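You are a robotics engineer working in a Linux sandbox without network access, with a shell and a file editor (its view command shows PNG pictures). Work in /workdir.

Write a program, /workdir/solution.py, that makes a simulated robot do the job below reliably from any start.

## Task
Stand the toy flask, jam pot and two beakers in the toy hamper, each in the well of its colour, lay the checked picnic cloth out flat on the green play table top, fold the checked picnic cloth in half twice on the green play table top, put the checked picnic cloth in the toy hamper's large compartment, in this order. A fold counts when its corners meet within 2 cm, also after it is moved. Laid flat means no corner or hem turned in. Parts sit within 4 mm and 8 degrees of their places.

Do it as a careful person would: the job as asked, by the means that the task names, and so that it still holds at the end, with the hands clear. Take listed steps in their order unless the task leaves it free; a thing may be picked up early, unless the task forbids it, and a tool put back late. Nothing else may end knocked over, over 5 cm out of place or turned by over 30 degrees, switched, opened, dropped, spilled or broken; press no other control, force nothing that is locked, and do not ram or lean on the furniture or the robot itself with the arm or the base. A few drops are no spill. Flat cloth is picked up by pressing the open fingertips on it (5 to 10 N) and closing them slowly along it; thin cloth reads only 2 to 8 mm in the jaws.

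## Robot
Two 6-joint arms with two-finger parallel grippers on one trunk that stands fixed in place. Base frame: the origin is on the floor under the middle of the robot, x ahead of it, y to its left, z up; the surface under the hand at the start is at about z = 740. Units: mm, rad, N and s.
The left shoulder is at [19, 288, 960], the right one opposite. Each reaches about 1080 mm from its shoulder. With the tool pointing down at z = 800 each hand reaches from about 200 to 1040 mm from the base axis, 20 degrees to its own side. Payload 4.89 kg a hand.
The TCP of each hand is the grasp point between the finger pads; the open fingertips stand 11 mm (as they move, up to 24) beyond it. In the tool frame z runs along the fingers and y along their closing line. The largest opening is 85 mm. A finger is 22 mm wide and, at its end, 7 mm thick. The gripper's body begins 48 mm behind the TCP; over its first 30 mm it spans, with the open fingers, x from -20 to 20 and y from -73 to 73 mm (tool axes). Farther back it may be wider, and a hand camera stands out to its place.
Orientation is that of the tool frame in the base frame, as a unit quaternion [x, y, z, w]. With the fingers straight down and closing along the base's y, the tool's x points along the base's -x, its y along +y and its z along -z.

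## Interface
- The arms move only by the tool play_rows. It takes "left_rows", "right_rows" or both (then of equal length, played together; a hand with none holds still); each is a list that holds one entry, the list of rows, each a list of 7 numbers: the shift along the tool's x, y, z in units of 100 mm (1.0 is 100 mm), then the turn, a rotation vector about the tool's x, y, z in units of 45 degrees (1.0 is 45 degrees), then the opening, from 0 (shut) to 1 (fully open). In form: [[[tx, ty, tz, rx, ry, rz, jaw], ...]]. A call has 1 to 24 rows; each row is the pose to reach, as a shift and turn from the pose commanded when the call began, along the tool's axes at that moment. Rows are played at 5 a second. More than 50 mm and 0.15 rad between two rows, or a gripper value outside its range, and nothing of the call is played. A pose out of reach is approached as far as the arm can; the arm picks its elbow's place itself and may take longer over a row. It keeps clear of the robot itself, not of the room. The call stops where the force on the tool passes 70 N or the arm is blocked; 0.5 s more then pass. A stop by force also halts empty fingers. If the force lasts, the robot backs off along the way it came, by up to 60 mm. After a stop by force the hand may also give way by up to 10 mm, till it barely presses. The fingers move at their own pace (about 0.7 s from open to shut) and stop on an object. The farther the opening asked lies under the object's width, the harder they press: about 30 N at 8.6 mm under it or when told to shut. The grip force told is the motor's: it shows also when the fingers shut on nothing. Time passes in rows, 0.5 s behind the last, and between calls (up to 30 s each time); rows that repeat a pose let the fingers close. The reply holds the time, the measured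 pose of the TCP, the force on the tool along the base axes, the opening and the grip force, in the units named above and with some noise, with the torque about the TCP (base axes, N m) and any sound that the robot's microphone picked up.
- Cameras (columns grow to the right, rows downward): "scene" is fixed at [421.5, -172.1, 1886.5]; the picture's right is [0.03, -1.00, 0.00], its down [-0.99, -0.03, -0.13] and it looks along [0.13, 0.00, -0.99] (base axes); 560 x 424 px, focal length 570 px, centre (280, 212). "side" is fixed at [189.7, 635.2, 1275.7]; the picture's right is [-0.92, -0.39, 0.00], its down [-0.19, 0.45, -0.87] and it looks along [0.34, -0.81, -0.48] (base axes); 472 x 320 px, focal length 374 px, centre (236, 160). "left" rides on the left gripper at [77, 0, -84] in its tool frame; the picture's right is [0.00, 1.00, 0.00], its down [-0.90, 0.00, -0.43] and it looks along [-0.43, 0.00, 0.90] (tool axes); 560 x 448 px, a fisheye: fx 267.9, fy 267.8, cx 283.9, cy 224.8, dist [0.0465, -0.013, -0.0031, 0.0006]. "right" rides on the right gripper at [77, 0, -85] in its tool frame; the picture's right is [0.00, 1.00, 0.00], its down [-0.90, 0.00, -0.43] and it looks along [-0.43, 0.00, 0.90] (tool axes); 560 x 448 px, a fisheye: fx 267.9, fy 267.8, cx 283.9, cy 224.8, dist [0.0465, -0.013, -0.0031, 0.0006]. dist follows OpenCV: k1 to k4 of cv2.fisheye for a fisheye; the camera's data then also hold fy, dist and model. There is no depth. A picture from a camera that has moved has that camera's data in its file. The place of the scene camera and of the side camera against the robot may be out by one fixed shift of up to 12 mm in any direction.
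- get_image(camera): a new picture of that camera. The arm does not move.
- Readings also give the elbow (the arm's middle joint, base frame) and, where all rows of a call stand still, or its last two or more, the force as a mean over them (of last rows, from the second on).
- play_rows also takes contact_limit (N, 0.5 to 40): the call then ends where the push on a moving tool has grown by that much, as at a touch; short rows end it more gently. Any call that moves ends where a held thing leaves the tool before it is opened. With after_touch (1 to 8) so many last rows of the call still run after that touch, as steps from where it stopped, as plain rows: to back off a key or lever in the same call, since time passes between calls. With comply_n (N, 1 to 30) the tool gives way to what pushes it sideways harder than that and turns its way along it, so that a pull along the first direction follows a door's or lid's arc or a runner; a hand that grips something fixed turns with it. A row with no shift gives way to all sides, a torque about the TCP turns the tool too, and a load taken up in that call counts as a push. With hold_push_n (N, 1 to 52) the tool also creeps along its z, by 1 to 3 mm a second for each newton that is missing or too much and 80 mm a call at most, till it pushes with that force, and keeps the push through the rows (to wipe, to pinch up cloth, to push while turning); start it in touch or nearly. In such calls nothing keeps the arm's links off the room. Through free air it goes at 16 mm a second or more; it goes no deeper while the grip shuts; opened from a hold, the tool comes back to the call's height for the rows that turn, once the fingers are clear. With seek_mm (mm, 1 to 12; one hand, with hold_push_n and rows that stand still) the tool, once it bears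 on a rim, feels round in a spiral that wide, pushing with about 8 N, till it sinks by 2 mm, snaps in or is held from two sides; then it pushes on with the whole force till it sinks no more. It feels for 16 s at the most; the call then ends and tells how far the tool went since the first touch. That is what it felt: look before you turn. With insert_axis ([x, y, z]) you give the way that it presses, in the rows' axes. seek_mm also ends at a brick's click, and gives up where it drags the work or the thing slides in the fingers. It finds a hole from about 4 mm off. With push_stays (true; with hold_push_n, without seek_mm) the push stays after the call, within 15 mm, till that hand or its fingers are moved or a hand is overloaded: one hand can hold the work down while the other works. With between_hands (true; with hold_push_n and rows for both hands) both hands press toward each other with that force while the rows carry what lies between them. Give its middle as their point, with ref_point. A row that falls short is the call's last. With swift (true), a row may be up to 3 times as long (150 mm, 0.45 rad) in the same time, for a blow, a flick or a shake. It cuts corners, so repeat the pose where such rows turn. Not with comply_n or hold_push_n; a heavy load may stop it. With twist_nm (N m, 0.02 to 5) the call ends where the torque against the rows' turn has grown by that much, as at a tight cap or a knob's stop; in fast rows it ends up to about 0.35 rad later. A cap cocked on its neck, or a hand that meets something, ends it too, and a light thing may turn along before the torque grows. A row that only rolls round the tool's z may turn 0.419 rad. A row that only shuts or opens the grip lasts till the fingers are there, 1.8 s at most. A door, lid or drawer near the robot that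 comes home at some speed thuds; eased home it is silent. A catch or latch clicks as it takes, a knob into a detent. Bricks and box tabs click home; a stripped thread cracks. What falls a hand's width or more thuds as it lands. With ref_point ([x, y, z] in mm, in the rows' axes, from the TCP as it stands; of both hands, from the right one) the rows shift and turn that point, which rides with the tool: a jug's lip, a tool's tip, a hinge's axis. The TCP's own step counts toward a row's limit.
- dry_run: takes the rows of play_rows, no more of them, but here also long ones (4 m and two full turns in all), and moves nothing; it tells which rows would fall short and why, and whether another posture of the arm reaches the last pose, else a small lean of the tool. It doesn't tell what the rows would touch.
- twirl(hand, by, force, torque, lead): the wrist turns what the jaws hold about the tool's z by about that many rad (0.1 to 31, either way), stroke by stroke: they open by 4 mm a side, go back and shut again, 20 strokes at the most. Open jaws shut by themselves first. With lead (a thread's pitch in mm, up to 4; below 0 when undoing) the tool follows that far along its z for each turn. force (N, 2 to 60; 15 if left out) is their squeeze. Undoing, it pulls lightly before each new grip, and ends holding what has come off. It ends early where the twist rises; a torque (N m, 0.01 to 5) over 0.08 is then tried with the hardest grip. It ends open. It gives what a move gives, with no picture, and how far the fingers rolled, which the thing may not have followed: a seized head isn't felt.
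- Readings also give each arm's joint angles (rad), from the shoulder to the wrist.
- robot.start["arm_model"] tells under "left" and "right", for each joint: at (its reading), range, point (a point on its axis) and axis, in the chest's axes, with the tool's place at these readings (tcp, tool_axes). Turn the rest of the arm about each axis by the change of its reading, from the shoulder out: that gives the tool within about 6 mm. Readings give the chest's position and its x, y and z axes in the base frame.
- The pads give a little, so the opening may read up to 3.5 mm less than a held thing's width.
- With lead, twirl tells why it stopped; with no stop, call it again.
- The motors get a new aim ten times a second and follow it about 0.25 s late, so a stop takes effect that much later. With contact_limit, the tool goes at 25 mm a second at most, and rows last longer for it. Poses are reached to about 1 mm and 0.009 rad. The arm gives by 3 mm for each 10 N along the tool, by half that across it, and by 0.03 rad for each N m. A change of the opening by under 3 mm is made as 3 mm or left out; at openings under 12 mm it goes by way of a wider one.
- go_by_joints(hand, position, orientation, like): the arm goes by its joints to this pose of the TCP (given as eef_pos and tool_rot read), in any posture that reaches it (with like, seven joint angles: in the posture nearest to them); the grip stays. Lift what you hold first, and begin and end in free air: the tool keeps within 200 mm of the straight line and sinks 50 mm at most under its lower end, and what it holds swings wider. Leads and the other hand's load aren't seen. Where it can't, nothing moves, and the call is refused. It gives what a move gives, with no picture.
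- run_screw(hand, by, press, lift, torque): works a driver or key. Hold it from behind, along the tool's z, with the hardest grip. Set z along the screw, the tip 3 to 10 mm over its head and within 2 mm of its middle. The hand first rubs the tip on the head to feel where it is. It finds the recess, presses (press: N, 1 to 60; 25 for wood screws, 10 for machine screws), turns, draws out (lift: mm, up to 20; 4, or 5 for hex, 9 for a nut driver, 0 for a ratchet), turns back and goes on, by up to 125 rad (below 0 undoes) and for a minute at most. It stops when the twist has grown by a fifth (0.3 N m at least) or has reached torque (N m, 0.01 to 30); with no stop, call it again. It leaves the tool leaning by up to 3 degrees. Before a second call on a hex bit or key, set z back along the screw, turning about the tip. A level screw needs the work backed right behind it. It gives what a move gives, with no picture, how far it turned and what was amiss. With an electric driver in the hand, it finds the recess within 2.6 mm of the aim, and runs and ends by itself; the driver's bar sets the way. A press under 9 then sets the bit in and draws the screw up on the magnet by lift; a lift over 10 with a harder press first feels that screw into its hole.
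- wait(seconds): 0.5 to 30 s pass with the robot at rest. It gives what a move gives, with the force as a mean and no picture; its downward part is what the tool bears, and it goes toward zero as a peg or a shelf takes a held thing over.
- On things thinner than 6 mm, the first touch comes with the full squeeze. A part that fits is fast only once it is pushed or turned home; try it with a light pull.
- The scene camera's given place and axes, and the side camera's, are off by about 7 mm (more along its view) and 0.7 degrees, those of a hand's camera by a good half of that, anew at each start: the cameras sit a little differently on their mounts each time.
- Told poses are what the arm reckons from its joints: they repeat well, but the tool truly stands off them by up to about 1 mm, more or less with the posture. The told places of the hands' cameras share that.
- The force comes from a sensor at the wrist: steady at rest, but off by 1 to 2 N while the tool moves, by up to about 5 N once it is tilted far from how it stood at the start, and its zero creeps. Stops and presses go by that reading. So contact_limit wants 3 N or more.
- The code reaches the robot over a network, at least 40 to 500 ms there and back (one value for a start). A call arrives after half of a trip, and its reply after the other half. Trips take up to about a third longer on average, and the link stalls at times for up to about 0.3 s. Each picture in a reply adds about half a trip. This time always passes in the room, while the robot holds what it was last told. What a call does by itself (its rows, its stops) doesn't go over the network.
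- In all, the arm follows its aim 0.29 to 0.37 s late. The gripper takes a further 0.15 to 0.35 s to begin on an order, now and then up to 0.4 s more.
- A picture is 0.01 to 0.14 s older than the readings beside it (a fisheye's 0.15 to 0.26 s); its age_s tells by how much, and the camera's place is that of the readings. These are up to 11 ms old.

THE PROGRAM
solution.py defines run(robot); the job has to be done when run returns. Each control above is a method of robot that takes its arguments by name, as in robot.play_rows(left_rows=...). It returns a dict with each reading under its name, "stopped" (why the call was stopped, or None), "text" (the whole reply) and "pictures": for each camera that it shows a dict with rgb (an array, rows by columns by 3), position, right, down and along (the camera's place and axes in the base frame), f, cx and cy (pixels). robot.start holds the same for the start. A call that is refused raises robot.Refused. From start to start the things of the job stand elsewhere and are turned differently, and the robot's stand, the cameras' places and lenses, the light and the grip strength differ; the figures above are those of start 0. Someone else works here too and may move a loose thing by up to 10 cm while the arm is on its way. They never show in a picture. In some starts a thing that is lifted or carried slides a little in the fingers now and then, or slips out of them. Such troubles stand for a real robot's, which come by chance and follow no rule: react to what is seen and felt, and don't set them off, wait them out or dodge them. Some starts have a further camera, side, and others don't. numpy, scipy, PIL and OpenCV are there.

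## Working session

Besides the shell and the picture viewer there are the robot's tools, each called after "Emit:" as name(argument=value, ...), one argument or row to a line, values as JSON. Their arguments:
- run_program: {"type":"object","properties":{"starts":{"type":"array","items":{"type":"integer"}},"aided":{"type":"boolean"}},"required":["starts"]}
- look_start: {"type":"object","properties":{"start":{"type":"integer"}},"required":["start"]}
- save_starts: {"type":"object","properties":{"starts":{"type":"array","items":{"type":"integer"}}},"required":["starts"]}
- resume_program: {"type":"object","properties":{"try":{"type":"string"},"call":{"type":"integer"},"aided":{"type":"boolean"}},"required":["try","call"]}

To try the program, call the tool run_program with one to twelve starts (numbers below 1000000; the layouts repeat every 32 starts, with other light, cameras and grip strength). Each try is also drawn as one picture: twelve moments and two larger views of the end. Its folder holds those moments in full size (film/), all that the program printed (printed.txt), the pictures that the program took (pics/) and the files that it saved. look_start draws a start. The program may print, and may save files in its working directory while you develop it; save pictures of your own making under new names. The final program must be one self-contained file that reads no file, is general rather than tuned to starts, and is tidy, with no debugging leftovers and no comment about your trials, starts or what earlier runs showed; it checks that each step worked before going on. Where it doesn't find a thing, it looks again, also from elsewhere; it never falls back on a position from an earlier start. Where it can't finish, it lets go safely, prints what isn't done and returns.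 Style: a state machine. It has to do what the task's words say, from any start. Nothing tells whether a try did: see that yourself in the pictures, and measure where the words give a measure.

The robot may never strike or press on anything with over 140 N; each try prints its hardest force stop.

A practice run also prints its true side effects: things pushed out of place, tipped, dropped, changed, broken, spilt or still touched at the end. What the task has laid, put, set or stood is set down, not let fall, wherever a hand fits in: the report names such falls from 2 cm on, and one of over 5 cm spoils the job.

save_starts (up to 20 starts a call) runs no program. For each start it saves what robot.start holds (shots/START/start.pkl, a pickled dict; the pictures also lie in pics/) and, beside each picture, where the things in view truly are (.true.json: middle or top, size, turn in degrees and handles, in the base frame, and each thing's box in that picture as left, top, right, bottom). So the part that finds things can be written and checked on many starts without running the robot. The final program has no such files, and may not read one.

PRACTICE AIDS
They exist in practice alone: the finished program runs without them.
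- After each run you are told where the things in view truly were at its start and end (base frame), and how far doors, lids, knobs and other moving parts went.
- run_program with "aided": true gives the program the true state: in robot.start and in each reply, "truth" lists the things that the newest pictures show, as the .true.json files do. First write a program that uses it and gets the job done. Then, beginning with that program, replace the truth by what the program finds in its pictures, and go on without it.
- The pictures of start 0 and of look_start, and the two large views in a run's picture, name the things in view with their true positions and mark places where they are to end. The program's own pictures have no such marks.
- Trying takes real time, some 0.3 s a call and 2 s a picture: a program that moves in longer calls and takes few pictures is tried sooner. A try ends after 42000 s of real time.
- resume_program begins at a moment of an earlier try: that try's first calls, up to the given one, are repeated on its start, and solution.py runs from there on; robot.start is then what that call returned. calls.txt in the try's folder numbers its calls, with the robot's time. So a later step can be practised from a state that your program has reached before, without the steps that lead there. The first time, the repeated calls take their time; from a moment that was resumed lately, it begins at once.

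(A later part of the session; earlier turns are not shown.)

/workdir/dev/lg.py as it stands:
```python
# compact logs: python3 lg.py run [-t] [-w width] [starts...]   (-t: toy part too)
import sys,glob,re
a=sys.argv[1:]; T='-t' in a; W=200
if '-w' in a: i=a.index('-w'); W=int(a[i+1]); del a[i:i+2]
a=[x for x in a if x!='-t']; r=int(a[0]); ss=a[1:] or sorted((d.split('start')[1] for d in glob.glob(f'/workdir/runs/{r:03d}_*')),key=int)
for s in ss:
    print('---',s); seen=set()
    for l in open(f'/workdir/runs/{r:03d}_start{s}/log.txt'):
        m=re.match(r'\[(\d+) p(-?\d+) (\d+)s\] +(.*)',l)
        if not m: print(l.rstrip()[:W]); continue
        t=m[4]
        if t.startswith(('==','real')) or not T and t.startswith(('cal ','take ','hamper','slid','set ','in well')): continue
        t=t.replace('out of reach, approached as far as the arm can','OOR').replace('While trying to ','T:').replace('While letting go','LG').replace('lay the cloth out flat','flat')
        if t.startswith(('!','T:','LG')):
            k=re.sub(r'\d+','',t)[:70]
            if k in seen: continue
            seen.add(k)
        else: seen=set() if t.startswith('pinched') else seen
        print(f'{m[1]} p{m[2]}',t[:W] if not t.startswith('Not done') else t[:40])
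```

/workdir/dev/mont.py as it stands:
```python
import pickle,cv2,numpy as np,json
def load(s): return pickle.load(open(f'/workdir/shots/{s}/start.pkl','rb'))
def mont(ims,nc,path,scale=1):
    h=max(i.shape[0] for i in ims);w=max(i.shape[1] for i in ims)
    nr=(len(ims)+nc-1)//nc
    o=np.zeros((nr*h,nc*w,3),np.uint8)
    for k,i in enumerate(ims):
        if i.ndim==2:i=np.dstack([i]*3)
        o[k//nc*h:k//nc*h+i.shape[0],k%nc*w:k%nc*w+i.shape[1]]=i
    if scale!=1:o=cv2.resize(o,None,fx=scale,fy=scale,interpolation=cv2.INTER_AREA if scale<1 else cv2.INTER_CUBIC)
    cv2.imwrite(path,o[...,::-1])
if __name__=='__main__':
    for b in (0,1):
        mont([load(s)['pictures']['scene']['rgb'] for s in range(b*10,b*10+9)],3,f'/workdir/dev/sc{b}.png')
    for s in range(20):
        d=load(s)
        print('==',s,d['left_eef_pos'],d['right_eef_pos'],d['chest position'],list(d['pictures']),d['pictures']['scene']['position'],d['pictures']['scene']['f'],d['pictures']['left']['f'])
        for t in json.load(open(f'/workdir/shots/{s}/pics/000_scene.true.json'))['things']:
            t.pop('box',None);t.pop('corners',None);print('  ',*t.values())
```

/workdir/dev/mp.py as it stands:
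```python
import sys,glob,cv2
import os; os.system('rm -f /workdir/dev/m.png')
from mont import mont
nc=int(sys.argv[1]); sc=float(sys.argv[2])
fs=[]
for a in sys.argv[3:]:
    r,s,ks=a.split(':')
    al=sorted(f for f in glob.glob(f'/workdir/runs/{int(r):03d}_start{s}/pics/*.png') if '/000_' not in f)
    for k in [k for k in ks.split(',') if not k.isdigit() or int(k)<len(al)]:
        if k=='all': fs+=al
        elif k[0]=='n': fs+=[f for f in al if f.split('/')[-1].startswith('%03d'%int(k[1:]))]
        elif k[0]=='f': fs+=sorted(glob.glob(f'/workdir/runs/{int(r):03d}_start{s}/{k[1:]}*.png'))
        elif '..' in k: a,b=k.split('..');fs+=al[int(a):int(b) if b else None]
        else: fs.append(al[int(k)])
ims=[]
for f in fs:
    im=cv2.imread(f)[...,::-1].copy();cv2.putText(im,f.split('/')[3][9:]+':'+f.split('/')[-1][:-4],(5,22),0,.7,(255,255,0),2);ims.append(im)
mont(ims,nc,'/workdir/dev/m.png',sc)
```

View /workdir/dev/m.png

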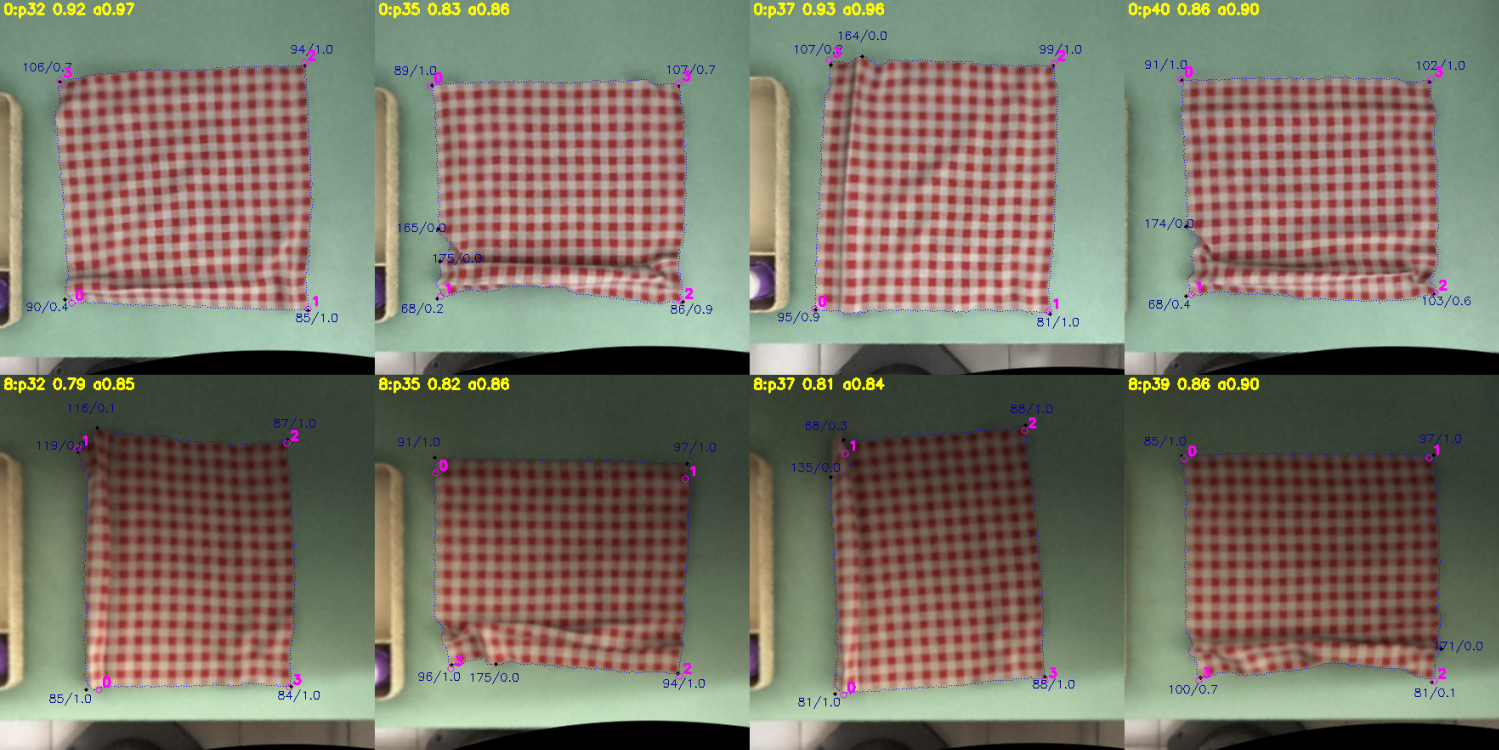

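```bash
cd /workdir; python3 dev/lg.py 15 -w 150 1 2 3 5 9 12 | grep -v -e ' laid ' -e ' taut ' -e 'moved?' | sed -E 's/SEE ([-0-9]+,[-0-9]+,[-0-9]+ ){4}/SEE /; s/ True \[/ [/; s/ of \[.*//' 
```

```text
--- 1
0 p-1 INSET 40.0
60 p25 SEE open 0.26 top 62 share 0.27 [228. 147. 228. 147.] unev 44.5
60 p25 CHOSE [(1, 84, 0.6)] d 0 merit 0.5 cost 1.0 swing 0.2 lead 119 out [0]
62 p25 pinched [('r', 3.3, 3.7, 0.0, 0.5)]
70 p27 SEE open 0.39 top 36 share 0.41 [328. 161. 328. 161.] unev 85.8
70 p27 CHOSE [(1, 103, 0.0), ('-', 124, 0.0)] d 225 merit 1.0 cost 1.7 swing 0.6 lead 90 out [-4, 94]
72 p27 pinched [('r', 1.5, 1.1, 0.1, 0.3), ('l', 3.3, 1.8, 0.0, 0.3)]
75 p27 stretched True 165 336 [3.3, 1.5]
85 p30 SEE open 0.58 top 48 share 0.59 [199. 280. 197. 223.] unev 18.0
85 p30 CHOSE [(3, 91, 1.0), (0, 94, 1.0)] d 280 merit 2.8 cost 0.9 swing -1.7 lead -180 out [8, -17]
87 p30 pinched [('r', 2.1, 0.1, 0.0, 0.0), ('l', 2.1, 1.0, 0.0, 0.0)]
91 p30 stretched True 269 336 [2.1, 2.1]
101 p33 SEE open 0.84 top 28 share 0.89 [297. 243. 281. 270.] unev 9.5
101 p33 CHOSE [(1, 90, 1.0), (2, 88, 1.0)] d 283 merit 2.5 cost 1.9 swing 1.6 lead 90 out [0, 0]
104 p34 pinched [('r', 2.1, 0.3, 0.0, 0.2), ('l', 2.1, 4.7, 0.3, 0.2)]
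105 p34 ! ['left hand OOR: row 24 (row 24: the arm would meet the other arm; sh']
105 p34 T:flat: the left hand fell short of its pose
106 p34 ! ['left hand OOR: row 3 (row 3: the arm would meet the other arm; shor']
116 p36 SEE open 0.39 top 32 share 0.39 [343. 158. 343. 158.] unev 79.6
116 p36 CHOSE [('-', 132, 0.0), ('-', 104, 0.8)] d 267 merit 1.5 cost 1.5 swing 0.7 lead 90 out [0, 74]
118 p36 pinched [('r', 2.4, 1.3, 0.0, 0.2), ('l', 8.1, 1.6, 0.0, 0.2)]
121 p36 stretched True 241 336 [7.5, 2.4]
131 p39 SEE open 0.7 top 17 share 0.73 [219. 293. 212. 272.] unev 13.1
131 p39 CHOSE [(0, 92, 1.0), (3, 88, 1.0)] d 294 merit 2.7 cost 1.0 swing -1.7 lead -180 out [5, -2]
133 p39 pinched [('r', 2.1, 0.2, 0.0, 0.0), ('l', 7.2, 2.1, 0.0, 0.0)]
142 p41 SEE open 0.86 top 23 share 0.91 [287. 261. 291. 268.] unev 13.6
142 p41 CHOSE [(1, 90, 1.0), (2, 95, 1.0)] d 292 merit 2.5 cost 2.1 swing 1.3 lead 75 out [-3, 6]
144 p41 pinched [('r', 2.1, 0.3, 0.0, 0.2), ('l', 5.1, 4.5, 0.3, 0.2)]
145 p41 ! ['left hand OOR: row 23 (row 23: the arm would meet the other arm; sh']
145 p41 T:flat: the left hand fell short of its pose
146 p41 ! ['left hand OOR: row 3 (row 3: the arm would meet the other arm; shor']
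146 p41 LG: the left hand fell short of its pose
147 p41 ! ['right hand OOR: row 3 (row 3: the arm would meet the other arm; sho']
147 p41 LG: the right hand fell short of its pose
150 p42 SEE open 0.23 top 68 share 0.24 [133. 183. 131. 149.] unev 26.2
150 p42 CHOSE [('-', 98, 0.7)] d 0 merit 0.5 cost 0.6 swing 0.3 lead 119 out [40]
152 p42 pinched [('r', 2.1, 1.5, 0.0, 0.1)]
159 p43 Not done: flat; fold the cloth in half; 
--- 2
0 p-1 INSET 46.0
60 p25 SEE open 0.2 top 56 share 0.22 [172. 153. 172. 153.] unev 63.9
60 p25 CHOSE [(1, 88, 1.0)] d 0 merit 0.8 cost 0.5 swing -0.0 lead 135 out [45]
62 p25 pinched [('r', 1.2, 2.4, 0.0, 0.1)]
63 p25 ! ['stopped in row 6 (right hand): the held thing left the tool; the commanded pose is now the measured one']
63 p25 T:flat: stopped in row 6 (right hand): the held thing left the tool; the commanded pose is now the measured one
67 p26 SEE open 0.21 top 52 share 0.21 [170. 147. 170. 147.] unev 60.9
67 p26 CHOSE [('-', 80, 0.1)] d 0 merit 0.3 cost 0.5 swing 0.4 lead 75 out [49]
69 p26 pinched [('r', 3.2, 3.1, 0.0, 0.1)]
77 p28 SEE open 0.28 top 45 share 0.29 [153. 210. 153. 210.] unev 45.6
77 p28 CHOSE [(0, 83, 1.0)] d 0 merit 0.7 cost 0.9 swing -2.6 lead 135 out [48]
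79 p28 pinched [('r', 2.0, 1.6, 0.0, 0.3)]
88 p30 SEE open 0.38 top 43 share 0.38 [372. 154. 372. 154.] unev 105.4
88 p30 CHOSE [(0, 37, 0.0), ('-', 115, 0.1)] d 288 merit 1.8 cost 0.7 swing -0.6 lead -180 out [13, -80]
90 p30 pinched [('r', 2.0, 1.8, 0.0, 0.2), ('l', 2.0, 2.1, 0.0, 0.2)]
93 p30 stretched True 216 336 [2.0, 2.0]
103 p33 SEE open 0.35 top 30 share 0.35 [391. 117. 391. 117.] unev 60.1
103 p33 CHOSE [(0, 52, 0.0), ('-', 175, 0.0)] d 310 merit 1.0 cost 1.2 swing 1.2 lead 90 out [2, 88]
105 p33 pinched [('r', 2.0, 1.7, 0.0, 0.2), ('l', 1.6, 1.5, 0.0, 0.2)]
108 p33 stretched True 292 336 [1.6, 2.0]
118 p36 SEE open 0.41 top 23 share 0.43 [260. 288. 260. 288.] unev 194.7
118 p36 CHOSE [(3, 96, 1.0), ('-', 88, 0.3)] d 256 merit 1.9 cost 0.8 swing -0.6 lead -180 out [6, -92]
120 p36 pinched [('r', 7.6, 2.3, 0.0, 0.2), ('l', 2.4, 2.5, 0.0, 0.2)]
121 p36 ! ['stopped in row 4 (right hand): the held thing left the tool; the commanded pose is now the measured one']
121 p36 T:flat: stopped in row 4 (right hand): the held thing left the tool; the commanded pose is now the measured one
133 p38 SEE open 0.35 top 34 share 0.36 [339. 140. 339. 140.] unev 67.9
133 p38 CHOSE [('-', 78, 0.9)] d 0 merit 0.8 cost 0.8 swing 0.0 lead 135 out [0]
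135 p38 pinched [('r', 2.0, 2.0, 0.0, 0.5)]
144 p40 SEE open 0.39 top 32 share 0.41 [298. 170. 298. 170.] unev 75.6
144 p40 CHOSE [('-', 98, 0.8)] d 0 merit 0.7 cost 0.5 swing 0.9 lead 75 out [-40]
146 p40 pinched [('r', 2.8, 2.3, 0.0, 0.1)]
153 p41 Not done: flat; fold the cloth in half; 
--- 3
0 p-1 INSET 46.0
62 p25 SEE open 0.22 top 64 share 0.24 [212. 138. 212. 138.] unev 65.2
62 p25 CHOSE [(3, 74, 0.8)] d 0 merit 0.5 cost 1.1 swing 2.8 lead 119 out [0]
64 p25 pinched [('r', 1.6, 2.2, 0.0, 0.4)]
73 p27 SEE open 0.49 top 37 share 0.53 [344. 203. 344. 203.] unev 114.7
73 p27 CHOSE [(2, 92, 1.0), (3, 73, 0.5)] d 273 merit 1.5 cost 1.6 swing 0.7 lead 90 out [-3, 58]
75 p27 pinched [('r', 2.1, 1.3, 0.0, 0.3), ('l', 2.1, 1.6, 0.0, 0.3)]
78 p27 stretched True 213 304 [2.1, 2.1]
88 p30 SEE open 0.87 top 22 share 0.92 [285. 301. 284. 248.] unev 17.1
88 p30 CHOSE [(1, 92, 1.0), (0, 97, 1.0)] d 285 merit 2.9 cost 0.6 swing -1.4 lead -180 out [3, -8]
90 p30 pinched [('r', 2.1, 1.6, 0.0, 0.0), ('l', 2.1, 1.5, 0.0, 0.0)]
99 p32 SEE open 0.78 top 15 share 0.85 [240. 289. 241. 302.] unev 12.7
99 p32 CHOSE [(3, 95, 1.0), (2, 95, 1.0)] d 292 merit 2.7 cost 1.1 swing 1.6 lead 90 out [-9, 7]
101 p32 pinched [('r', 2.1, 1.4, 0.0, 0.0), ('l', 2.1, 1.4, 0.0, 0.0)]
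110 p34 SEE open 0.8 top 32 share 0.87 [243. 301. 248. 290.] unev 11.2
110 p34 CHOSE [(1, 92, 1.0), (0, 92, 1.0)] d 299 merit 2.8 cost 0.7 swing -1.6 lead -180 out [2, -2]
113 p35 pinched [('r', 2.1, 1.5, 0.0, 0.0), ('l', 2.1, 1.6, 0.0, 0.0)]
122 p37 SEE open 0.81 top 27 share 0.88 [299. 240. 298. 253.] unev 7.7
122 p37 CHOSE [(3, 98, 1.0), (2, 89, 1.0)] d 294 merit 2.7 cost 1.1 swing 1.5 lead 90 out [0, 4]
125 p38 pinched [('r', 2.1, 1.5, 0.0, 0.0), ('l', 2.1, 1.3, 0.0, 0.0)]
134 p40 SEE open 0.82 top 28 share 0.87 [240. 300. 246. 298.] unev 18.7
134 p40 CHOSE [(1, 95, 1.0), (0, 92, 1.0)] d 301 merit 2.8 cost 0.7 swing -1.5 lead -180 out [5, -5]
136 p40 pinched [('r', 2.1, 1.5, 0.0, 0.0), ('l', 2.1, 1.4, 0.0, 0.0)]
145 p42 SEE open 0.82 top 28 share 0.89 [266. 296. 233. 304.] unev 10.5
145 p42 CHOSE [(1, 81, 1.0), (0, 95, 1.0)] d 310 merit 2.8 cost 0.9 swing 0.1 lead -180 out [3, -3]
148 p43 pinched [('r', 2.1, 1.6, 0.0, 0.1), ('l', 2.1, 1.4, 0.0, 0.1)]
155 p44 Not done: flat; fold the cloth in half; 
--- 5
0 p-1 INSET 46.0
64 p25 SEE open 0.21 top 63 share 0.22 [167. 159. 167. 159.] unev 52.6
64 p25 CHOSE [(1, 91, 1.0)] d 0 merit 0.7 cost 0.7 swing -0.2 lead 119 out [44]
66 p25 pinched [('r', 2.3, 2.8, 0.0, 0.1)]
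74 p27 SEE open 0.31 top 49 share 0.33 [188. 174. 202. 136.] unev 24.4
74 p27 CHOSE [(3, 84, 1.0)] d 0 merit 0.7 cost 1.0 swing 3.1 lead 119 out [47]
76 p27 pinched [('r', 1.3, 2.7, 0.0, 0.2)]
85 p29 SEE open 0.3 top 45 share 0.32 [282. 135. 282. 135.] unev 58.5
85 p29 CHOSE [('-', 90, 0.0)] d 0 merit 0.2 cost 0.7 swing 0.6 lead 119 out [44]
87 p29 pinched [('r', 1.7, 3.0, 0.0, 0.1)]
95 p31 SEE open 0.36 top 38 share 0.38 [261. 173. 261. 173.] unev 77.5
95 p31 CHOSE [(1, 100, 1.0)] d 0 merit 0.8 cost 1.0 swing 3.0 lead 119 out [39]
97 p31 pinched [('r', 2.1, 2.0, 0.0, 0.1)]
106 p33 SEE open 0.65 top 35 share 0.70 [348. 212. 348. 212.] unev 74.7
106 p33 CHOSE [(3, 87, 1.0), ('-', 100, 0.9)] d 294 merit 1.4 cost 2.8 swing 0.5 lead 29 out [-11, -1]
108 p33 pinched [('r', 2.1, 1.6, 0.0, 0.3), ('l', 5.2, 5.0, 0.3, 0.3)]
109 p33 ! ['stopped in row 4 (left hand): the held thing left the tool; the commanded pose is now the measured one']
109 p33 T:flat: stopped in row 4 (left hand): the held thing left the tool; the commanded pose is now the measured one
121 p35 SEE open 0.47 top 33 share 0.48 [204. 285. 204. 285.] unev 115.7
121 p35 CHOSE [(3, 89, 1.0), ('-', 107, 0.3)] d 245 merit 1.6 cost 2.5 swing 1.7 lead 90 out [3, 46]
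123 p35 pinched [('r', 4.8, 2.1, 0.0, 0.3), ('l', 2.3, 1.9, 0.0, 0.3)]
127 p35 stretched True 197 336 [2.1, 2.7]
137 p38 SEE open 0.59 top 34 share 0.62 [270. 246. 270. 246.] unev 79.7
137 p38 CHOSE [(3, 96, 0.7), ('-', 136, 0.0)] d 265 merit 1.1 cost 2.2 swing 0.1 lead 75 out [-45, 93]
139 p38 pinched [('r', 3.1, 3.2, 0.1, 0.4), ('l', 4.8, 1.9, 0.0, 0.4)]
142 p38 stretched True 179 336 [2.3, 2.1]
152 p41 SEE open 0.7 top 27 share 0.75 [273. 275. 273. 275.] unev 75.1
152 p41 CHOSE [(0, 86, 1.0), (3, 124, 0.0)] d 259 merit 1.9 cost 1.3 swing 0.0 lead -180 out [1, -16]
154 p41 pinched [('r', 7.6, 1.6, 0.0, 0.0), ('l', 4.8, 2.0, 0.0, 0.0)]
157 p41 stretched True 241 336 [2.1, 2.3]
166 p43 Not done: flat; fold the cloth in half; 
--- 9
0 p-1 INSET 46.0
60 p25 SEE open 0.25 top 58 share 0.27 [143. 192. 107. 215.] unev 24.9
60 p25 CHOSE [('-', 79, 1.0)] d 0 merit 0.7 cost 0.7 swing -2.1 lead 119 out [50]
62 p25 pinched [('r', 2.8, 1.6, 0.0, 0.2)]
71 p27 SEE open 0.27 top 45 share 0.29 [233. 151. 233. 151.] unev 71.6
71 p27 CHOSE [(1, 93, 1.0)] d 0 merit 0.8 cost 0.8 swing -3.0 lead 119 out [-43]
74 p27 pinched [('r', 5.2, 1.6, 0.0, 0.2)]
83 p29 SEE open 0.36 top 46 share 0.37 [273. 161. 273. 161.] unev 62.0
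83 p29 CHOSE [('-', 84, 0.8)] d 0 merit 0.7 cost 0.7 swing 2.6 lead 119 out [-47]
85 p29 pinched [('r', 2.1, 2.6, 0.0, 0.1)]
95 p31 SEE open 0.39 top 39 share 0.40 [303. 162. 303. 162.] unev 67.7
95 p31 CHOSE [(1, 100, 0.9)] d 0 merit 0.8 cost 0.7 swing -2.5 lead 119 out [39]
97 p31 pinched [('r', 2.8, 1.6, 0.0, 0.1)]
106 p33 SEE open 0.39 top 37 share 0.40 [312. 149. 312. 149.] unev 73.8
106 p33 CHOSE [('-', 67, 0.1), ('-', 138, 0.0)] d 251 merit 0.5 cost 1.5 swing -1.3 lead -180 out [38, -29]
108 p33 pinched [('r', 2.8, 3.5, 0.1, 0.4), ('l', 6.6, 2.5, 0.1, 0.4)]
112 p33 stretched True 170 336 [2.4, 2.8]
122 p36 SEE open 0.34 top 31 share 0.35 [144. 318. 144. 318.] unev 75.8
122 p36 CHOSE [('-', 59, 0.0), ('-', 104, 0.0)] d 300 merit 0.4 cost 1.7 swing 2.1 lead 90 out [-62, 64]
124 p36 pinched [('r', 5.9, 1.9, 0.0, 0.3), ('l', 2.8, 1.5, 0.0, 0.3)]
128 p36 stretched True 224 304 [2.8, 2.8]
138 p39 SEE open 0.48 top 20 share 0.50 [282. 254. 282. 254.] unev 164.7
138 p39 CHOSE [(1, 126, 0.0), (0, 87, 1.0)] d 271 merit 2.1 cost 0.6 swing -0.9 lead -180 out [0, -38]
140 p39 pinched [('r', 2.1, 1.4, 0.0, 0.1), ('l', 2.8, 1.4, 0.0, 0.1)]
144 p39 stretched True 229 336 [2.8, 2.1]
154 p42 SEE open 0.73 top 40 share 0.75 [279. 267. 225. 253.] unev 20.7
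154 p42 CHOSE [(0, 93, 0.9), (1, 98, 0.9)] d 269 merit 2.0 cost 0.8 swing -0.1 lead -180 out [0, -5]
156 p42 pinched [('r', 2.4, 1.3, 0.0, 0.2), ('l', 2.8, 1.5, 0.0, 0.2)]
159 p42 stretched True 235 336 [2.4, 2.1]
168 p44 Not done: flat; fold the cloth in half; 
--- 12
0 p-1 INSET 40.0
60 p25 SEE open 0.23 top 58 share 0.23 [156. 120. 166. 147.] unev 29.4
60 p25 CHOSE [(1, 99, 0.8)] d 0 merit 0.6 cost 0.6 swing 0.0 lead 119 out [40]
62 p25 pinched [('r', 4.0, 2.4, 0.0, 0.1)]
70 p27 SEE open 0.29 top 48 share 0.30 [196. 145. 232. 104.] unev 25.2
70 p27 CHOSE [(2, 87, 1.0)] d 0 merit 0.8 cost 0.7 swing 0.4 lead 119 out [46]
72 p27 pinched [('r', 1.7, 1.6, 0.0, 0.1)]
80 p29 SEE open 0.36 top 33 share 0.38 [320. 157. 347.  86.] unev 82.0
80 p29 CHOSE [('-', 94, 0.8), ('-', 137, 0.0)] d 290 merit 1.3 cost 1.0 swing -0.4 lead -180 out [17, -70]
82 p29 pinched [('r', 2.1, 2.0, 0.0, 0.2), ('l', 4.8, 2.4, 0.0, 0.2)]
85 p29 stretched True 252 336 [2.3, 2.1]
95 p32 SEE open 0.41 top 31 share 0.43 [363. 189. 363. 189.] unev 115.1
95 p32 CHOSE [(2, 93, 1.0), (1, 88, 1.0)] d 274 merit 1.7 cost 1.8 swing 0.6 lead 90 out [0, 45]
97 p32 pinched [('r', 4.8, 2.5, 0.0, 0.3), ('l', 2.1, 1.9, 0.0, 0.3)]
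100 p32 stretched True 221 336 [2.1, 2.1]
110 p35 SEE open 0.69 top 26 share 0.73 [216. 284. 240. 261.] unev 13.2
110 p35 CHOSE [(0, 82, 1.0), (1, 106, 0.6)] d 275 merit 2.4 cost 1.0 swing -1.5 lead -180 out [1, 0]
112 p35 pinched [('r', 2.1, 1.6, 0.0, 0.1), ('l', 2.1, 3.9, 0.0, 0.1)]
116 p35 stretched True 267 336 [2.1, 1.7]
126 p38 SEE open 0.77 top 27 share 0.83 [244. 289. 237. 295.] unev 17.1
126 p38 CHOSE [(2, 91, 1.0), (3, 91, 1.0)] d 290 merit 2.6 cost 1.7 swing 1.6 lead 90 out [0, 3]
128 p38 pinched [('r', 2.1, 1.7, 0.0, 0.1), ('l', 2.1, 2.9, 0.2, 0.1)]
129 p38 ! ['left hand OOR: row 23 (row 23: the arm would meet the other arm; sh']
129 p38 T:flat: the left hand fell short of its pose
130 p38 ! ['left hand OOR: row 3 (row 3: the arm would meet the other arm; shor']
130 p38 LG: the left hand fell short of its pose
131 p38 ! ['right hand OOR: row 3 (row 3: the arm would meet the other arm; sho']
131 p38 LG: the right hand fell short of its pose
134 p39 SEE open 0.19 top 68 share 0.21 [139. 173. 139. 173.] unev 45.4
134 p39 CHOSE [('-', 89, 0.7)] d 0 merit 0.5 cost 1.1 swing 2.2 lead 119 out [45]
136 p39 pinched [('r', 10.1, 1.7, 0.0, 0.4)]
145 p41 SEE open 0.32 top 42 share 0.33 [312. 149. 312. 149.] unev 81.7
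145 p41 CHOSE [(1, 72, 0.6)] d 0 merit 0.5 cost 1.2 swing -2.4 lead 150 out [0]
147 p41 pinched [('r', 5.7, 2.1, 0.0, 0.4)]
155 p42 Not done: flat; fold the cloth in half; 
```

```bash
cd /workdir; python3 dev/lg.py 15 -w 150 20 24 30 | grep -v -e ' laid ' -e ' taut ' -e 'moved?' | sed -E 's/SEE ([-0-9]+,[-0-9]+,[-0-9]+ ){4}/SEE /; s/ True \[/ [/; s/ of \[.*//'; python3 dev/mp.py 4 0.8 15:0:31,34,36,39
```

```text
--- 20
0 p-1 INSET 34.0
70 p25 SEE open 0.19 top 80 share 0.18 [198. 126. 198. 126.] unev 62.8
70 p25 CHOSE [(1, 90, 0.9)] d 0 merit 0.7 cost 0.5 swing 0.0 lead 119 out [44]
72 p25 pinched [('r', 6.5, 2.5, 0.0, 0.1)]
73 p25 ! ['stopped in row 4 (right hand): the held thing left the tool; the commanded pose is now the measured one']
73 p25 T:flat: stopped in row 4 (right hand): the held thing left the tool; the commanded pose is now the measured one
77 p26 SEE open 0.19 top 54 share 0.19 [180. 130. 180. 130.] unev 52.7
77 p26 CHOSE [('-', 78, 0.7)] d 0 merit 0.5 cost 0.7 swing 1.8 lead 119 out [50]
79 p26 pinched [('r', 7.5, 6.1, 0.0, 0.2)]
88 p28 SEE open 0.25 top 52 share 0.26 [197. 176. 197. 176.] unev 69.0
88 p28 CHOSE [(0, 78, 1.0)] d 0 merit 0.7 cost 1.2 swing 2.6 lead 119 out [-50]
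90 p28 pinched [('r', 6.8, 1.3, 0.0, 0.5)]
91 p28 ! ['stopped in row 4 (right hand): the held thing left the tool; the commanded pose is now the measured one']
91 p28 T:flat: stopped in row 4 (right hand): the held thing left the tool; the commanded pose is now the measured one
95 p29 SEE open 0.25 top 52 share 0.26 [124. 157. 203. 153.] unev 45.1
95 p29 CHOSE [(3, 69, 0.4)] d 0 merit 0.3 cost 1.2 swing 2.1 lead 119 out [55]
97 p29 pinched [('r', 2.7, 2.2, 0.0, 0.6)]
106 p31 SEE open 0.31 top 40 share 0.33 [291. 151. 291. 151.] unev 77.1
106 p31 CHOSE [(1, 90, 1.0)] d 0 merit 0.8 cost 0.9 swing 3.1 lead 105 out [-44]
108 p31 pinched [('r', 2.7, 1.6, 0.0, 0.1)]
117 p33 SEE open 0.53 top 30 share 0.55 [361. 181. 361. 181.] unev 76.2
117 p33 CHOSE [(1, 63, 0.0), ('-', 150, 0.0)] d 263 merit 1.6 cost 0.7 swing 0.1 lead -180 out [24, -29]
119 p33 pinched [('r', 7.1, 2.4, 0.0, 0.1), ('l', 9.2, 1.7, 0.0, 0.1)]
122 p33 stretched True 242 336 [9.5, 2.0]
132 p36 SEE open 0.65 top 26 share 0.69 [256. 293. 256. 293.] unev 97.3
132 p36 CHOSE [(0, 84, 1.0), (3, 98, 1.0)] d 283 merit 2.4 cost 2.2 swing 1.6 lead 75 out [1, 92]
134 p36 pinched [('r', 2.0, 1.2, 0.0, 0.4), ('l', 2.4, 3.9, 0.3, 0.4)]
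143 p38 SEE open 0.89 top 25 share 0.94 [288. 273. 287. 280.] unev 11.4
143 p38 CHOSE [(1, 89, 1.0), (0, 98, 0.8)] d 275 merit 2.7 cost 0.6 swing 0.3 lead -180 out [-5, -7]
146 p39 pinched [('r', 2.0, 1.1, 0.0, 0.0), ('l', 2.0, 1.1, 0.0, 0.0)]
149 p39 stretched True 266 336 [2.0, 2.0]
158 p41 Not done: flat; fold the cloth in half; 
--- 24
0 p-1 INSET 34.0
60 p25 SEE open 0.21 top 66 share 0.23 [158. 155. 141. 140.] unev 30.5
60 p25 CHOSE [(1, 88, 0.9)] d 0 merit 0.7 cost 0.8 swing -0.4 lead 75 out [45]
62 p25 pinched [('r', 2.3, 0.7, 0.0, 0.1)]
70 p27 SEE open 0.48 top 38 share 0.51 [155. 372. 155. 372.] unev 79.4
70 p27 CHOSE [(3, 86, 1.0), ('-', 176, 0.0)] d 311 merit 1.2 cost 1.1 swing 0.4 lead -180 out [27, -1]
72 p27 pinched [('r', 2.0, -0.1, 0.0, 0.1), ('l', 1.7, 1.5, 0.0, 0.1)]
75 p27 stretched True 289 336 [1.7, 2.0]
85 p30 SEE open 0.49 top 28 share 0.53 [248. 299. 248. 299.] unev 154.3
85 p30 CHOSE [(2, 93, 1.0), (3, 72, 0.7)] d 259 merit 1.9 cost 3.3 swing 1.1 lead 14 out [8, 44]
88 p30 pinched [('r', 2.0, 1.1, 0.0, 0.8), ('l', 1.7, 5.5, 0.4, 0.8)]
89 p30 ! ['left hand OOR: row 24 (row 24: the arm would meet the other arm; sh']
89 p30 T:flat: the left hand fell short of its pose
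101 p32 SEE open 0.49 top 29 share 0.53 [333. 228. 333. 228.] unev 148.0
101 p32 CHOSE [('-', 101, 0.8), ('-', 127, 0.0)] d 262 merit 1.7 cost 0.9 swing -0.9 lead -180 out [2, -39]
103 p32 pinched [('r', 2.3, 0.3, 0.0, 0.1), ('l', 2.3, 1.7, 0.0, 0.1)]
106 p32 stretched True 248 336 [2.3, 2.3]
116 p35 SEE open 0.76 top 23 share 0.81 [204. 294. 259. 302.] unev 15.0
116 p35 CHOSE [(1, 95, 1.0), (0, 103, 0.9)] d 289 merit 2.5 cost 1.5 swing 0.5 lead 14 out [0, 8]
118 p35 pinched [('r', 2.0, 0.5, 0.0, 0.0), ('l', 2.0, 1.4, 0.0, 0.0)]
126 p37 SEE open 0.88 top 18 share 0.92 [291. 267. 290. 272.] unev 11.3
126 p37 CHOSE [(3, 96, 1.0), (0, 97, 0.9)] d 251 merit 2.5 cost 1.0 swing 1.4 lead -180 out [0, 1]
129 p38 pinched [('r', 2.0, 0.8, 0.0, 0.1), ('l', 2.0, 2.3, 0.1, 0.1)]
133 p38 stretched True 260 336 [2.0, 2.0]
143 p41 SEE open 0.84 top 29 share 0.90 [296. 257. 289. 252.] unev 16.2
143 p41 CHOSE [(1, 92, 1.0), (0, 92, 0.8)] d 267 merit 2.6 cost 1.0 swing 1.5 lead -180 out [9, 0]
145 p41 pinched [('r', 2.3, 1.3, 0.0, 0.1), ('l', 2.0, 1.4, 0.0, 0.1)]
149 p41 stretched True 242 336 [2.0, 2.3]
159 p44 SEE open 0.84 top 26 share 0.90 [268. 292. 255. 285.] unev 14.9
159 p44 CHOSE [(2, 86, 1.0), (3, 92, 1.0)] d 290 merit 2.6 cost 1.5 swing 0.0 lead 0 out [-6, -2]
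161 p44 pinched [('r', 2.3, 0.1, 0.0, 0.0), ('l', 2.0, 1.3, 0.0, 0.0)]
168 p45 Not done: flat; fold the cloth in half; 
--- 30
0 p-1 INSET 40.0
60 p25 SEE open 0.22 top 65 share 0.23 [220. 145. 220. 145.] unev 83.1
60 p25 CHOSE [('-', 99, 0.5)] d 0 merit 0.4 cost 0.7 swing 0.9 lead 119 out [40]
62 p25 pinched [('r', 5.2, 2.9, 0.0, 0.1)]
70 p27 SEE open 0.27 top 41 share 0.29 [167. 150. 154. 163.] unev 18.7
70 p27 CHOSE [(0, 85, 0.9)] d 0 merit 0.6 cost 0.9 swing 0.6 lead 29 out [-47]
72 p27 pinched [('r', 2.4, 1.7, 0.0, 0.1)]
80 p29 SEE open 0.38 top 47 share 0.40 [182. 275. 182. 275.] unev 73.0
80 p29 CHOSE [(2, 79, 1.0), ('-', 137, 0.0)] d 245 merit 1.8 cost 0.9 swing 1.5 lead -180 out [1, -11]
82 p29 pinched [('r', 2.0, 1.8, 0.0, 0.1), ('l', 2.4, 4.0, 0.0, 0.1)]
85 p29 stretched True 322 336 [2.4, 2.0]
95 p32 SEE open 0.43 top 41 share 0.46 [189. 395. 189. 395.] unev 133.1
95 p32 CHOSE [(1, 93, 1.0), (0, 58, 0.0)] d 273 merit 1.8 cost 1.5 swing 0.9 lead 90 out [0, 72]
97 p32 pinched [('r', 2.0, 1.9, 0.0, 0.2), ('l', 2.4, 4.5, 0.0, 0.2)]
100 p32 stretched True 217 304 [2.4, 2.0]
110 p35 SEE open 0.81 top 25 share 0.86 [290. 253. 267. 271.] unev 19.6
110 p35 CHOSE [(2, 81, 1.0), (3, 88, 1.0)] d 292 merit 2.8 cost 1.0 swing -1.5 lead -180 out [0, -4]
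113 p35 pinched [('r', 7.6, 2.1, 0.0, 0.1), ('l', 5.2, 1.7, 0.0, 0.1)]
114 p35 ! ['stopped in row 3 (right hand): the held thing left the tool; the commanded pose is now the measured one']
114 p35 T:flat: stopped in row 3 (right hand): the held thing left the tool; the commanded pose is now the measured one
127 p37 SEE open 0.5 top 39 share 0.53 [381. 174. 381. 174.] unev 72.2
127 p37 CHOSE [(3, 67, 0.3), ('-', 147, 0.0)] d 306 merit 1.5 cost 1.1 swing -0.9 lead -180 out [22, -42]
129 p37 pinched [('r', 1.6, 1.8, 0.0, 0.3), ('l', 2.0, 3.1, 0.0, 0.3)]
132 p37 stretched True 271 336 [2.0, 1.6]
142 p40 SEE open 0.6 top 28 share 0.63 [262. 285. 262. 285.] unev 119.6
142 p40 CHOSE [(0, 98, 1.0), (3, 85, 0.8)] d 253 merit 2.4 cost 1.3 swing 0.5 lead 90 out [0, 5]
144 p40 pinched [('r', 7.2, 2.4, 0.0, 0.1), ('l', 6.8, 1.8, 0.0, 0.1)]
145 p40 ! ['stopped in row 3 (right hand): the held thing left the tool; the commanded pose is now the measured one']
145 p40 T:flat: stopped in row 3 (right hand): the held thing left the tool; the commanded pose is now the measured one
157 p42 SEE open 0.54 top 36 share 0.57 [217. 336. 217. 336.] unev 110.3
157 p42 CHOSE [(1, 93, 1.0)] d 0 merit 0.8 cost 0.9 swing 0.9 lead 29 out [-43]
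159 p42 pinched [('r', 10.8, 2.0, 0.0, 0.1)]
166 p43 Not done: flat; fold the cloth in half; 
```

View /workdir/dev/m.png

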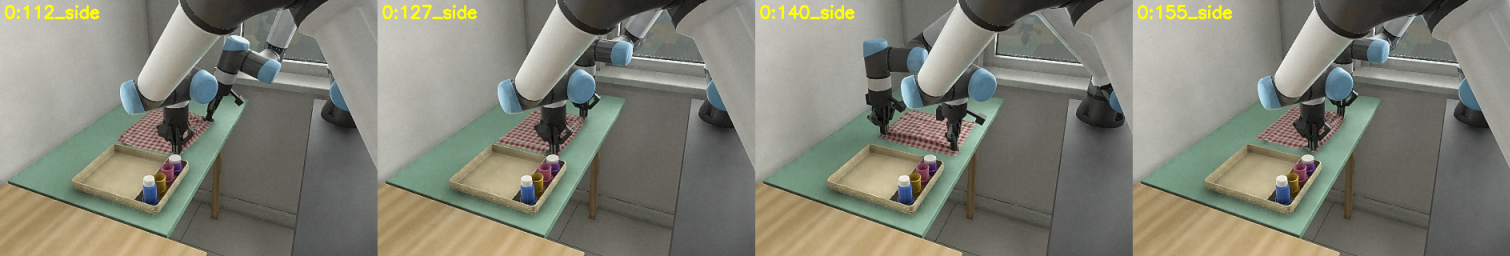

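```bash
cd /workdir; cat dev/rs.py dev/b.sh; ls runs/015_start1; sed -n '105,106p' runs/015_start1/calls.txt | cut -c1-600; grep -h "would meet" runs/015_start1/printed.txt | head -3 | cut -c1-400; sed -n '66,69p' runs/015_start0/calls.txt | cut -c1-300; nproc
```

```text
# build solution.py for a resume: python3 rs.py run start STATE [extra.py]   (extra may define exp(job))
import sys,pickle,os,numpy as np
r,s,state=int(sys.argv[1]),sys.argv[2],sys.argv[3]
K=pickle.load(open(f'/workdir/runs/{r:03d}_start{s}/shots.pkl','rb'))['keep']
src=f'''

def _init(self, robot, plain=Job.__init__):
    robot.start = dict(robot.start, pictures={{}}); plain(self, robot)
    hamper = Frame(np.array({list(map(float,K['hamper'][0]))}), {float(K['hamper'][1])})
    self.room = Room(Frame(hamper.origin + [75, -268], 0.0), hamper); self.arms.mount_error = np.array({list(map(float,K['cal']))})
    KEEP.update(cal=self.arms.mount_error, hamper=tuple(hamper))
    if "{state}" != "STAND_TOYS": self.room.stood = list(TOYS)
Job.__init__ = _init
Job.survey = lambda self: exp(self) or State.{state}
def exp(job): pass
'''
for f in sys.argv[4:]: src+=open('/workdir/dev/'+f).read()
open('/workdir/dev/_rs.py','w').write(src); os.system('sh /workdir/dev/b.sh _rs.py')
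cd /workdir/dev; cat p1_base.py p2_vision.py p3_toys.py p4_cloth.py p5_plan.py p6_job.py $1 hook.py > ../solution.py; python3 -m py_compile ../solution.py
calls.txt
film
film.png
log.txt
pics
printed.txt
shots.pkl
solution.py
105 284.5 s play_rows
106 286.8 s play_rows
66 111.9 s play_rows
67 113.3 s play_rows
68 115.7 s play_rows
69 118.5 s play_rows
2
```

```bash
cd /workdir; cat dev/ch.py dev/vc.py; cat dev/p2_vision.py | sed -n 1,75p
```

```text
# show choices for saved pictures: python3 ch.py run:start:idx,...
from ld import *
exec(open('p5_plan.py').read()+open('p6_job.py').read())
for a in sys.argv[1:]:
    r,s,ks=a.split(':')
    for k in ks.split(','):
        v,h,table,sh=shot(r,s,int(k)); c=Cloth(v,table,h); T=np.array(tcl(sh).get('own_corners',np.zeros((4,3))))[:,:2]
        def nm(p): d=norm(T-p); return str(d.argmin()) if d.min()<22 else '%d+%d'%(d.argmin(),d.min())
        C=sorted(Job.choices(None,c,False),key=lambda x:-x[0])[:4]
        print(s,k,'%.2f'%c.share,' | '.join('%.1f %s d%d'%(p,','.join(nm(x.point) for x in cs),norm(cs[0].point-cs[-1].point)) for p,cs in C))
# view cloth perception: python3 vc.py ncols scale files...
import sys,glob,pickle,time,json
src=''.join(open('/workdir/dev/'+f).read() for f in ('p1_base.py','p2_vision.py','p3_toys.py','p4_cloth.py')); exec(src)
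from geo import loadpic; from mont import mont
def draw(view,table,c,half=230,tc=None,tag=''):
    g=Map(Frame(c.centre,0.),(half,half),1.,742)
    im=np.clip(view.sample([view.rgb],g.points)[0],0,255).astype(np.uint8)[::-1,::-1].copy()
    px=lambda p:tuple(int(round(v)) for v in (2*half-g.cells(p))[::-1])
    for p in c.outline[::3]: cv2.circle(im,px(p),0,(0,0,255),-1)
    for k in c.corners:
        cv2.circle(im,px(k.point),2,(0,0,0),-1)
        cv2.putText(im,'%d/%.1f'%(np.degrees(k.angle),k.sureness),px(k.point-unit(k.sides[0]+k.sides[1])*20+[0,30]),0,.45,(0,0,160),1)
    if tc is not None:
        for i,p in enumerate(tc): cv2.circle(im,px(p),4,(255,0,255),1); cv2.putText(im,str(i),px(np.array(p[:2])+[4,-4]),0,.5,(255,0,255),2)
    cv2.putText(im,tag,(4,16),0,.55,(255,255,0),2)
    return im
if __name__=='__main__':
    ims=[]
    for f in sys.argv[3:]:
        s=int(f.split('_start')[1].split('/')[0]) if '_start' in f else int(f.split('shots/')[1].split('/')[0])
        T=json.load(open(f'/workdir/shots/{s%32}/pics/000_scene.true.json'))['things']
        table=Frame(np.array([t for t in T if 'table top' in t['name']][0]['top'][:2]),0.)
        tc=[t for t in T if t['name']=='checked picnic cloth']; tc=tc[0]['own_corners'] if tc and ('000_' in f or '001_' in f) else None
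        v=View(loadpic(f)); t=time.time(); c=Cloth(v,table); print(s,int(c.area),c.whole,round(time.time()-t,2),end='; ')
        if c.area: ims.append(draw(v,table,c,170,tc,str(s)))
    mont(ims,int(sys.argv[1]),'/workdir/dev/m.png',float(sys.argv[2]))

# ---------------------------------------------------------------------------------------- pictures

TABLE_CHROMA = np.array([-0.20, -0.14])
OWN_FINGERS = np.array([(0, 448), (70, 328), (125, 322), (165, 266), (206, 266), (206, 335), (188, 355), (215, 392),
                        (353, 392), (380, 355), (362, 335), (362, 266), (403, 266), (443, 322), (498, 328), (560, 440),
                        (560, 448)], np.int32)


def pick(layer, pixels, blend=cv2.INTER_LINEAR):
    """The layer's values at a row or a grid of pixels."""
    if not pixels.size:
        return np.zeros(pixels.shape[:-1] + layer.shape[2:])
    values = cv2.remap(np.asarray(layer, np.float32), pixels.reshape(len(pixels), -1, 2).astype(np.float32), None, blend)
    return values.reshape(pixels.shape[:-1] + layer.shape[2:])


class View:
    """One picture with its camera. Colours are judged against the table's green, which shows the cast."""

    def __init__(self, picture, mount_error):
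        self.picture = picture
        self.fisheye = picture.get("model") == "fisheye"
        self.focal = np.array([picture["f"], picture.get("fy", picture["f"])])
        self.middle = np.array([picture["cx"], picture["cy"]]) - 0.5
        self.remount(mount_error)
        self.rgb = np.asarray(picture["rgb"], np.float32)
        self.log = np.log(cv2.GaussianBlur(self.rgb, (0, 0), 0.7) + 4)
        red, blue = self.log[..., 0] - self.log[..., 1], self.log[..., 2] - self.log[..., 1]
        self.green = (red + blue < -0.17) & (red < -0.02) & (blue < -0.02)
        cast = [np.median(c[self.green]) for c in (red, blue)] - TABLE_CHROMA if self.green.sum() > 2000 else (0, 0)
        self.red, self.blue = red - np.float32(cast[0]), blue - np.float32(cast[1])
        self.white = ramp(self.red + self.blue, -0.22, -0.12) * ramp(-np.hypot(self.red, self.blue), -0.36, -0.24)
        self.clear = np.ones(red.shape, np.float32)
        if self.fisheye:
            self.clear = cv2.circle(0 * self.clear, tuple(int(c) for c in self.middle), 290, 1, -1)
            cv2.fillPoly(self.clear, [OWN_FINGERS], 0)

    def remount(self, error):
        """Corrects the camera's told place by a shift and a turn in its own axes."""
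        axes = np.column_stack([self.picture[name] for name in ("right", "down", "along")])
        self.position = np.asarray(self.picture["position"]) + axes @ error[:3]
        self.axes = axes @ turn(error[3:])

    def bend(self, angle):
        return np.polyval([*self.picture["dist"][::-1], 1.0], angle ** 2)

    def project(self, points):
        seen = (np.asarray(points, float) - self.position) @ self.axes
        if not self.fisheye:
            return self.middle + self.focal * seen[..., :2] / np.maximum(seen[..., 2:], 1.0)
        angle = np.arctan2(norm(seen[..., :2]), seen[..., 2])
        return self.middle + self.focal * unit(seen[..., :2]) * (angle * self.bend(np.minimum(angle, 1.4)))[..., None]

    def on_level(self, pixels, z):
        """The points at height z that the pixels show."""
        flat = (np.asarray(pixels, float) - self.middle) / self.focal
        if self.fisheye:
            angle = norm(flat)
            for _ in range(6):
                angle = norm(flat) / self.bend(angle)
            flat = unit(flat) * np.tan(np.minimum(angle, 1.5))[..., None]
        rays = at(flat, 1.0) @ self.axes.T
        return self.position + rays * ((z - self.position[2]) / np.minimum(rays[..., 2:], -1e-3))

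    def sample(self, layers, points):
        """The values of the picture's layers at a grid of points."""
        pixels = self.project(points)
        return [pick(layer, pixels) for layer in layers]

    def colour(self, name):
        """How surely, from 0 to 1, each pixel has the named colour."""
        red, blue = self.red, self.blue
        if name == "blue":
            return ramp(blue - red, 0.25, 0.55) * ramp(-red, 0.05, 0.15) * ramp(blue, 0.0, 0.15)
```

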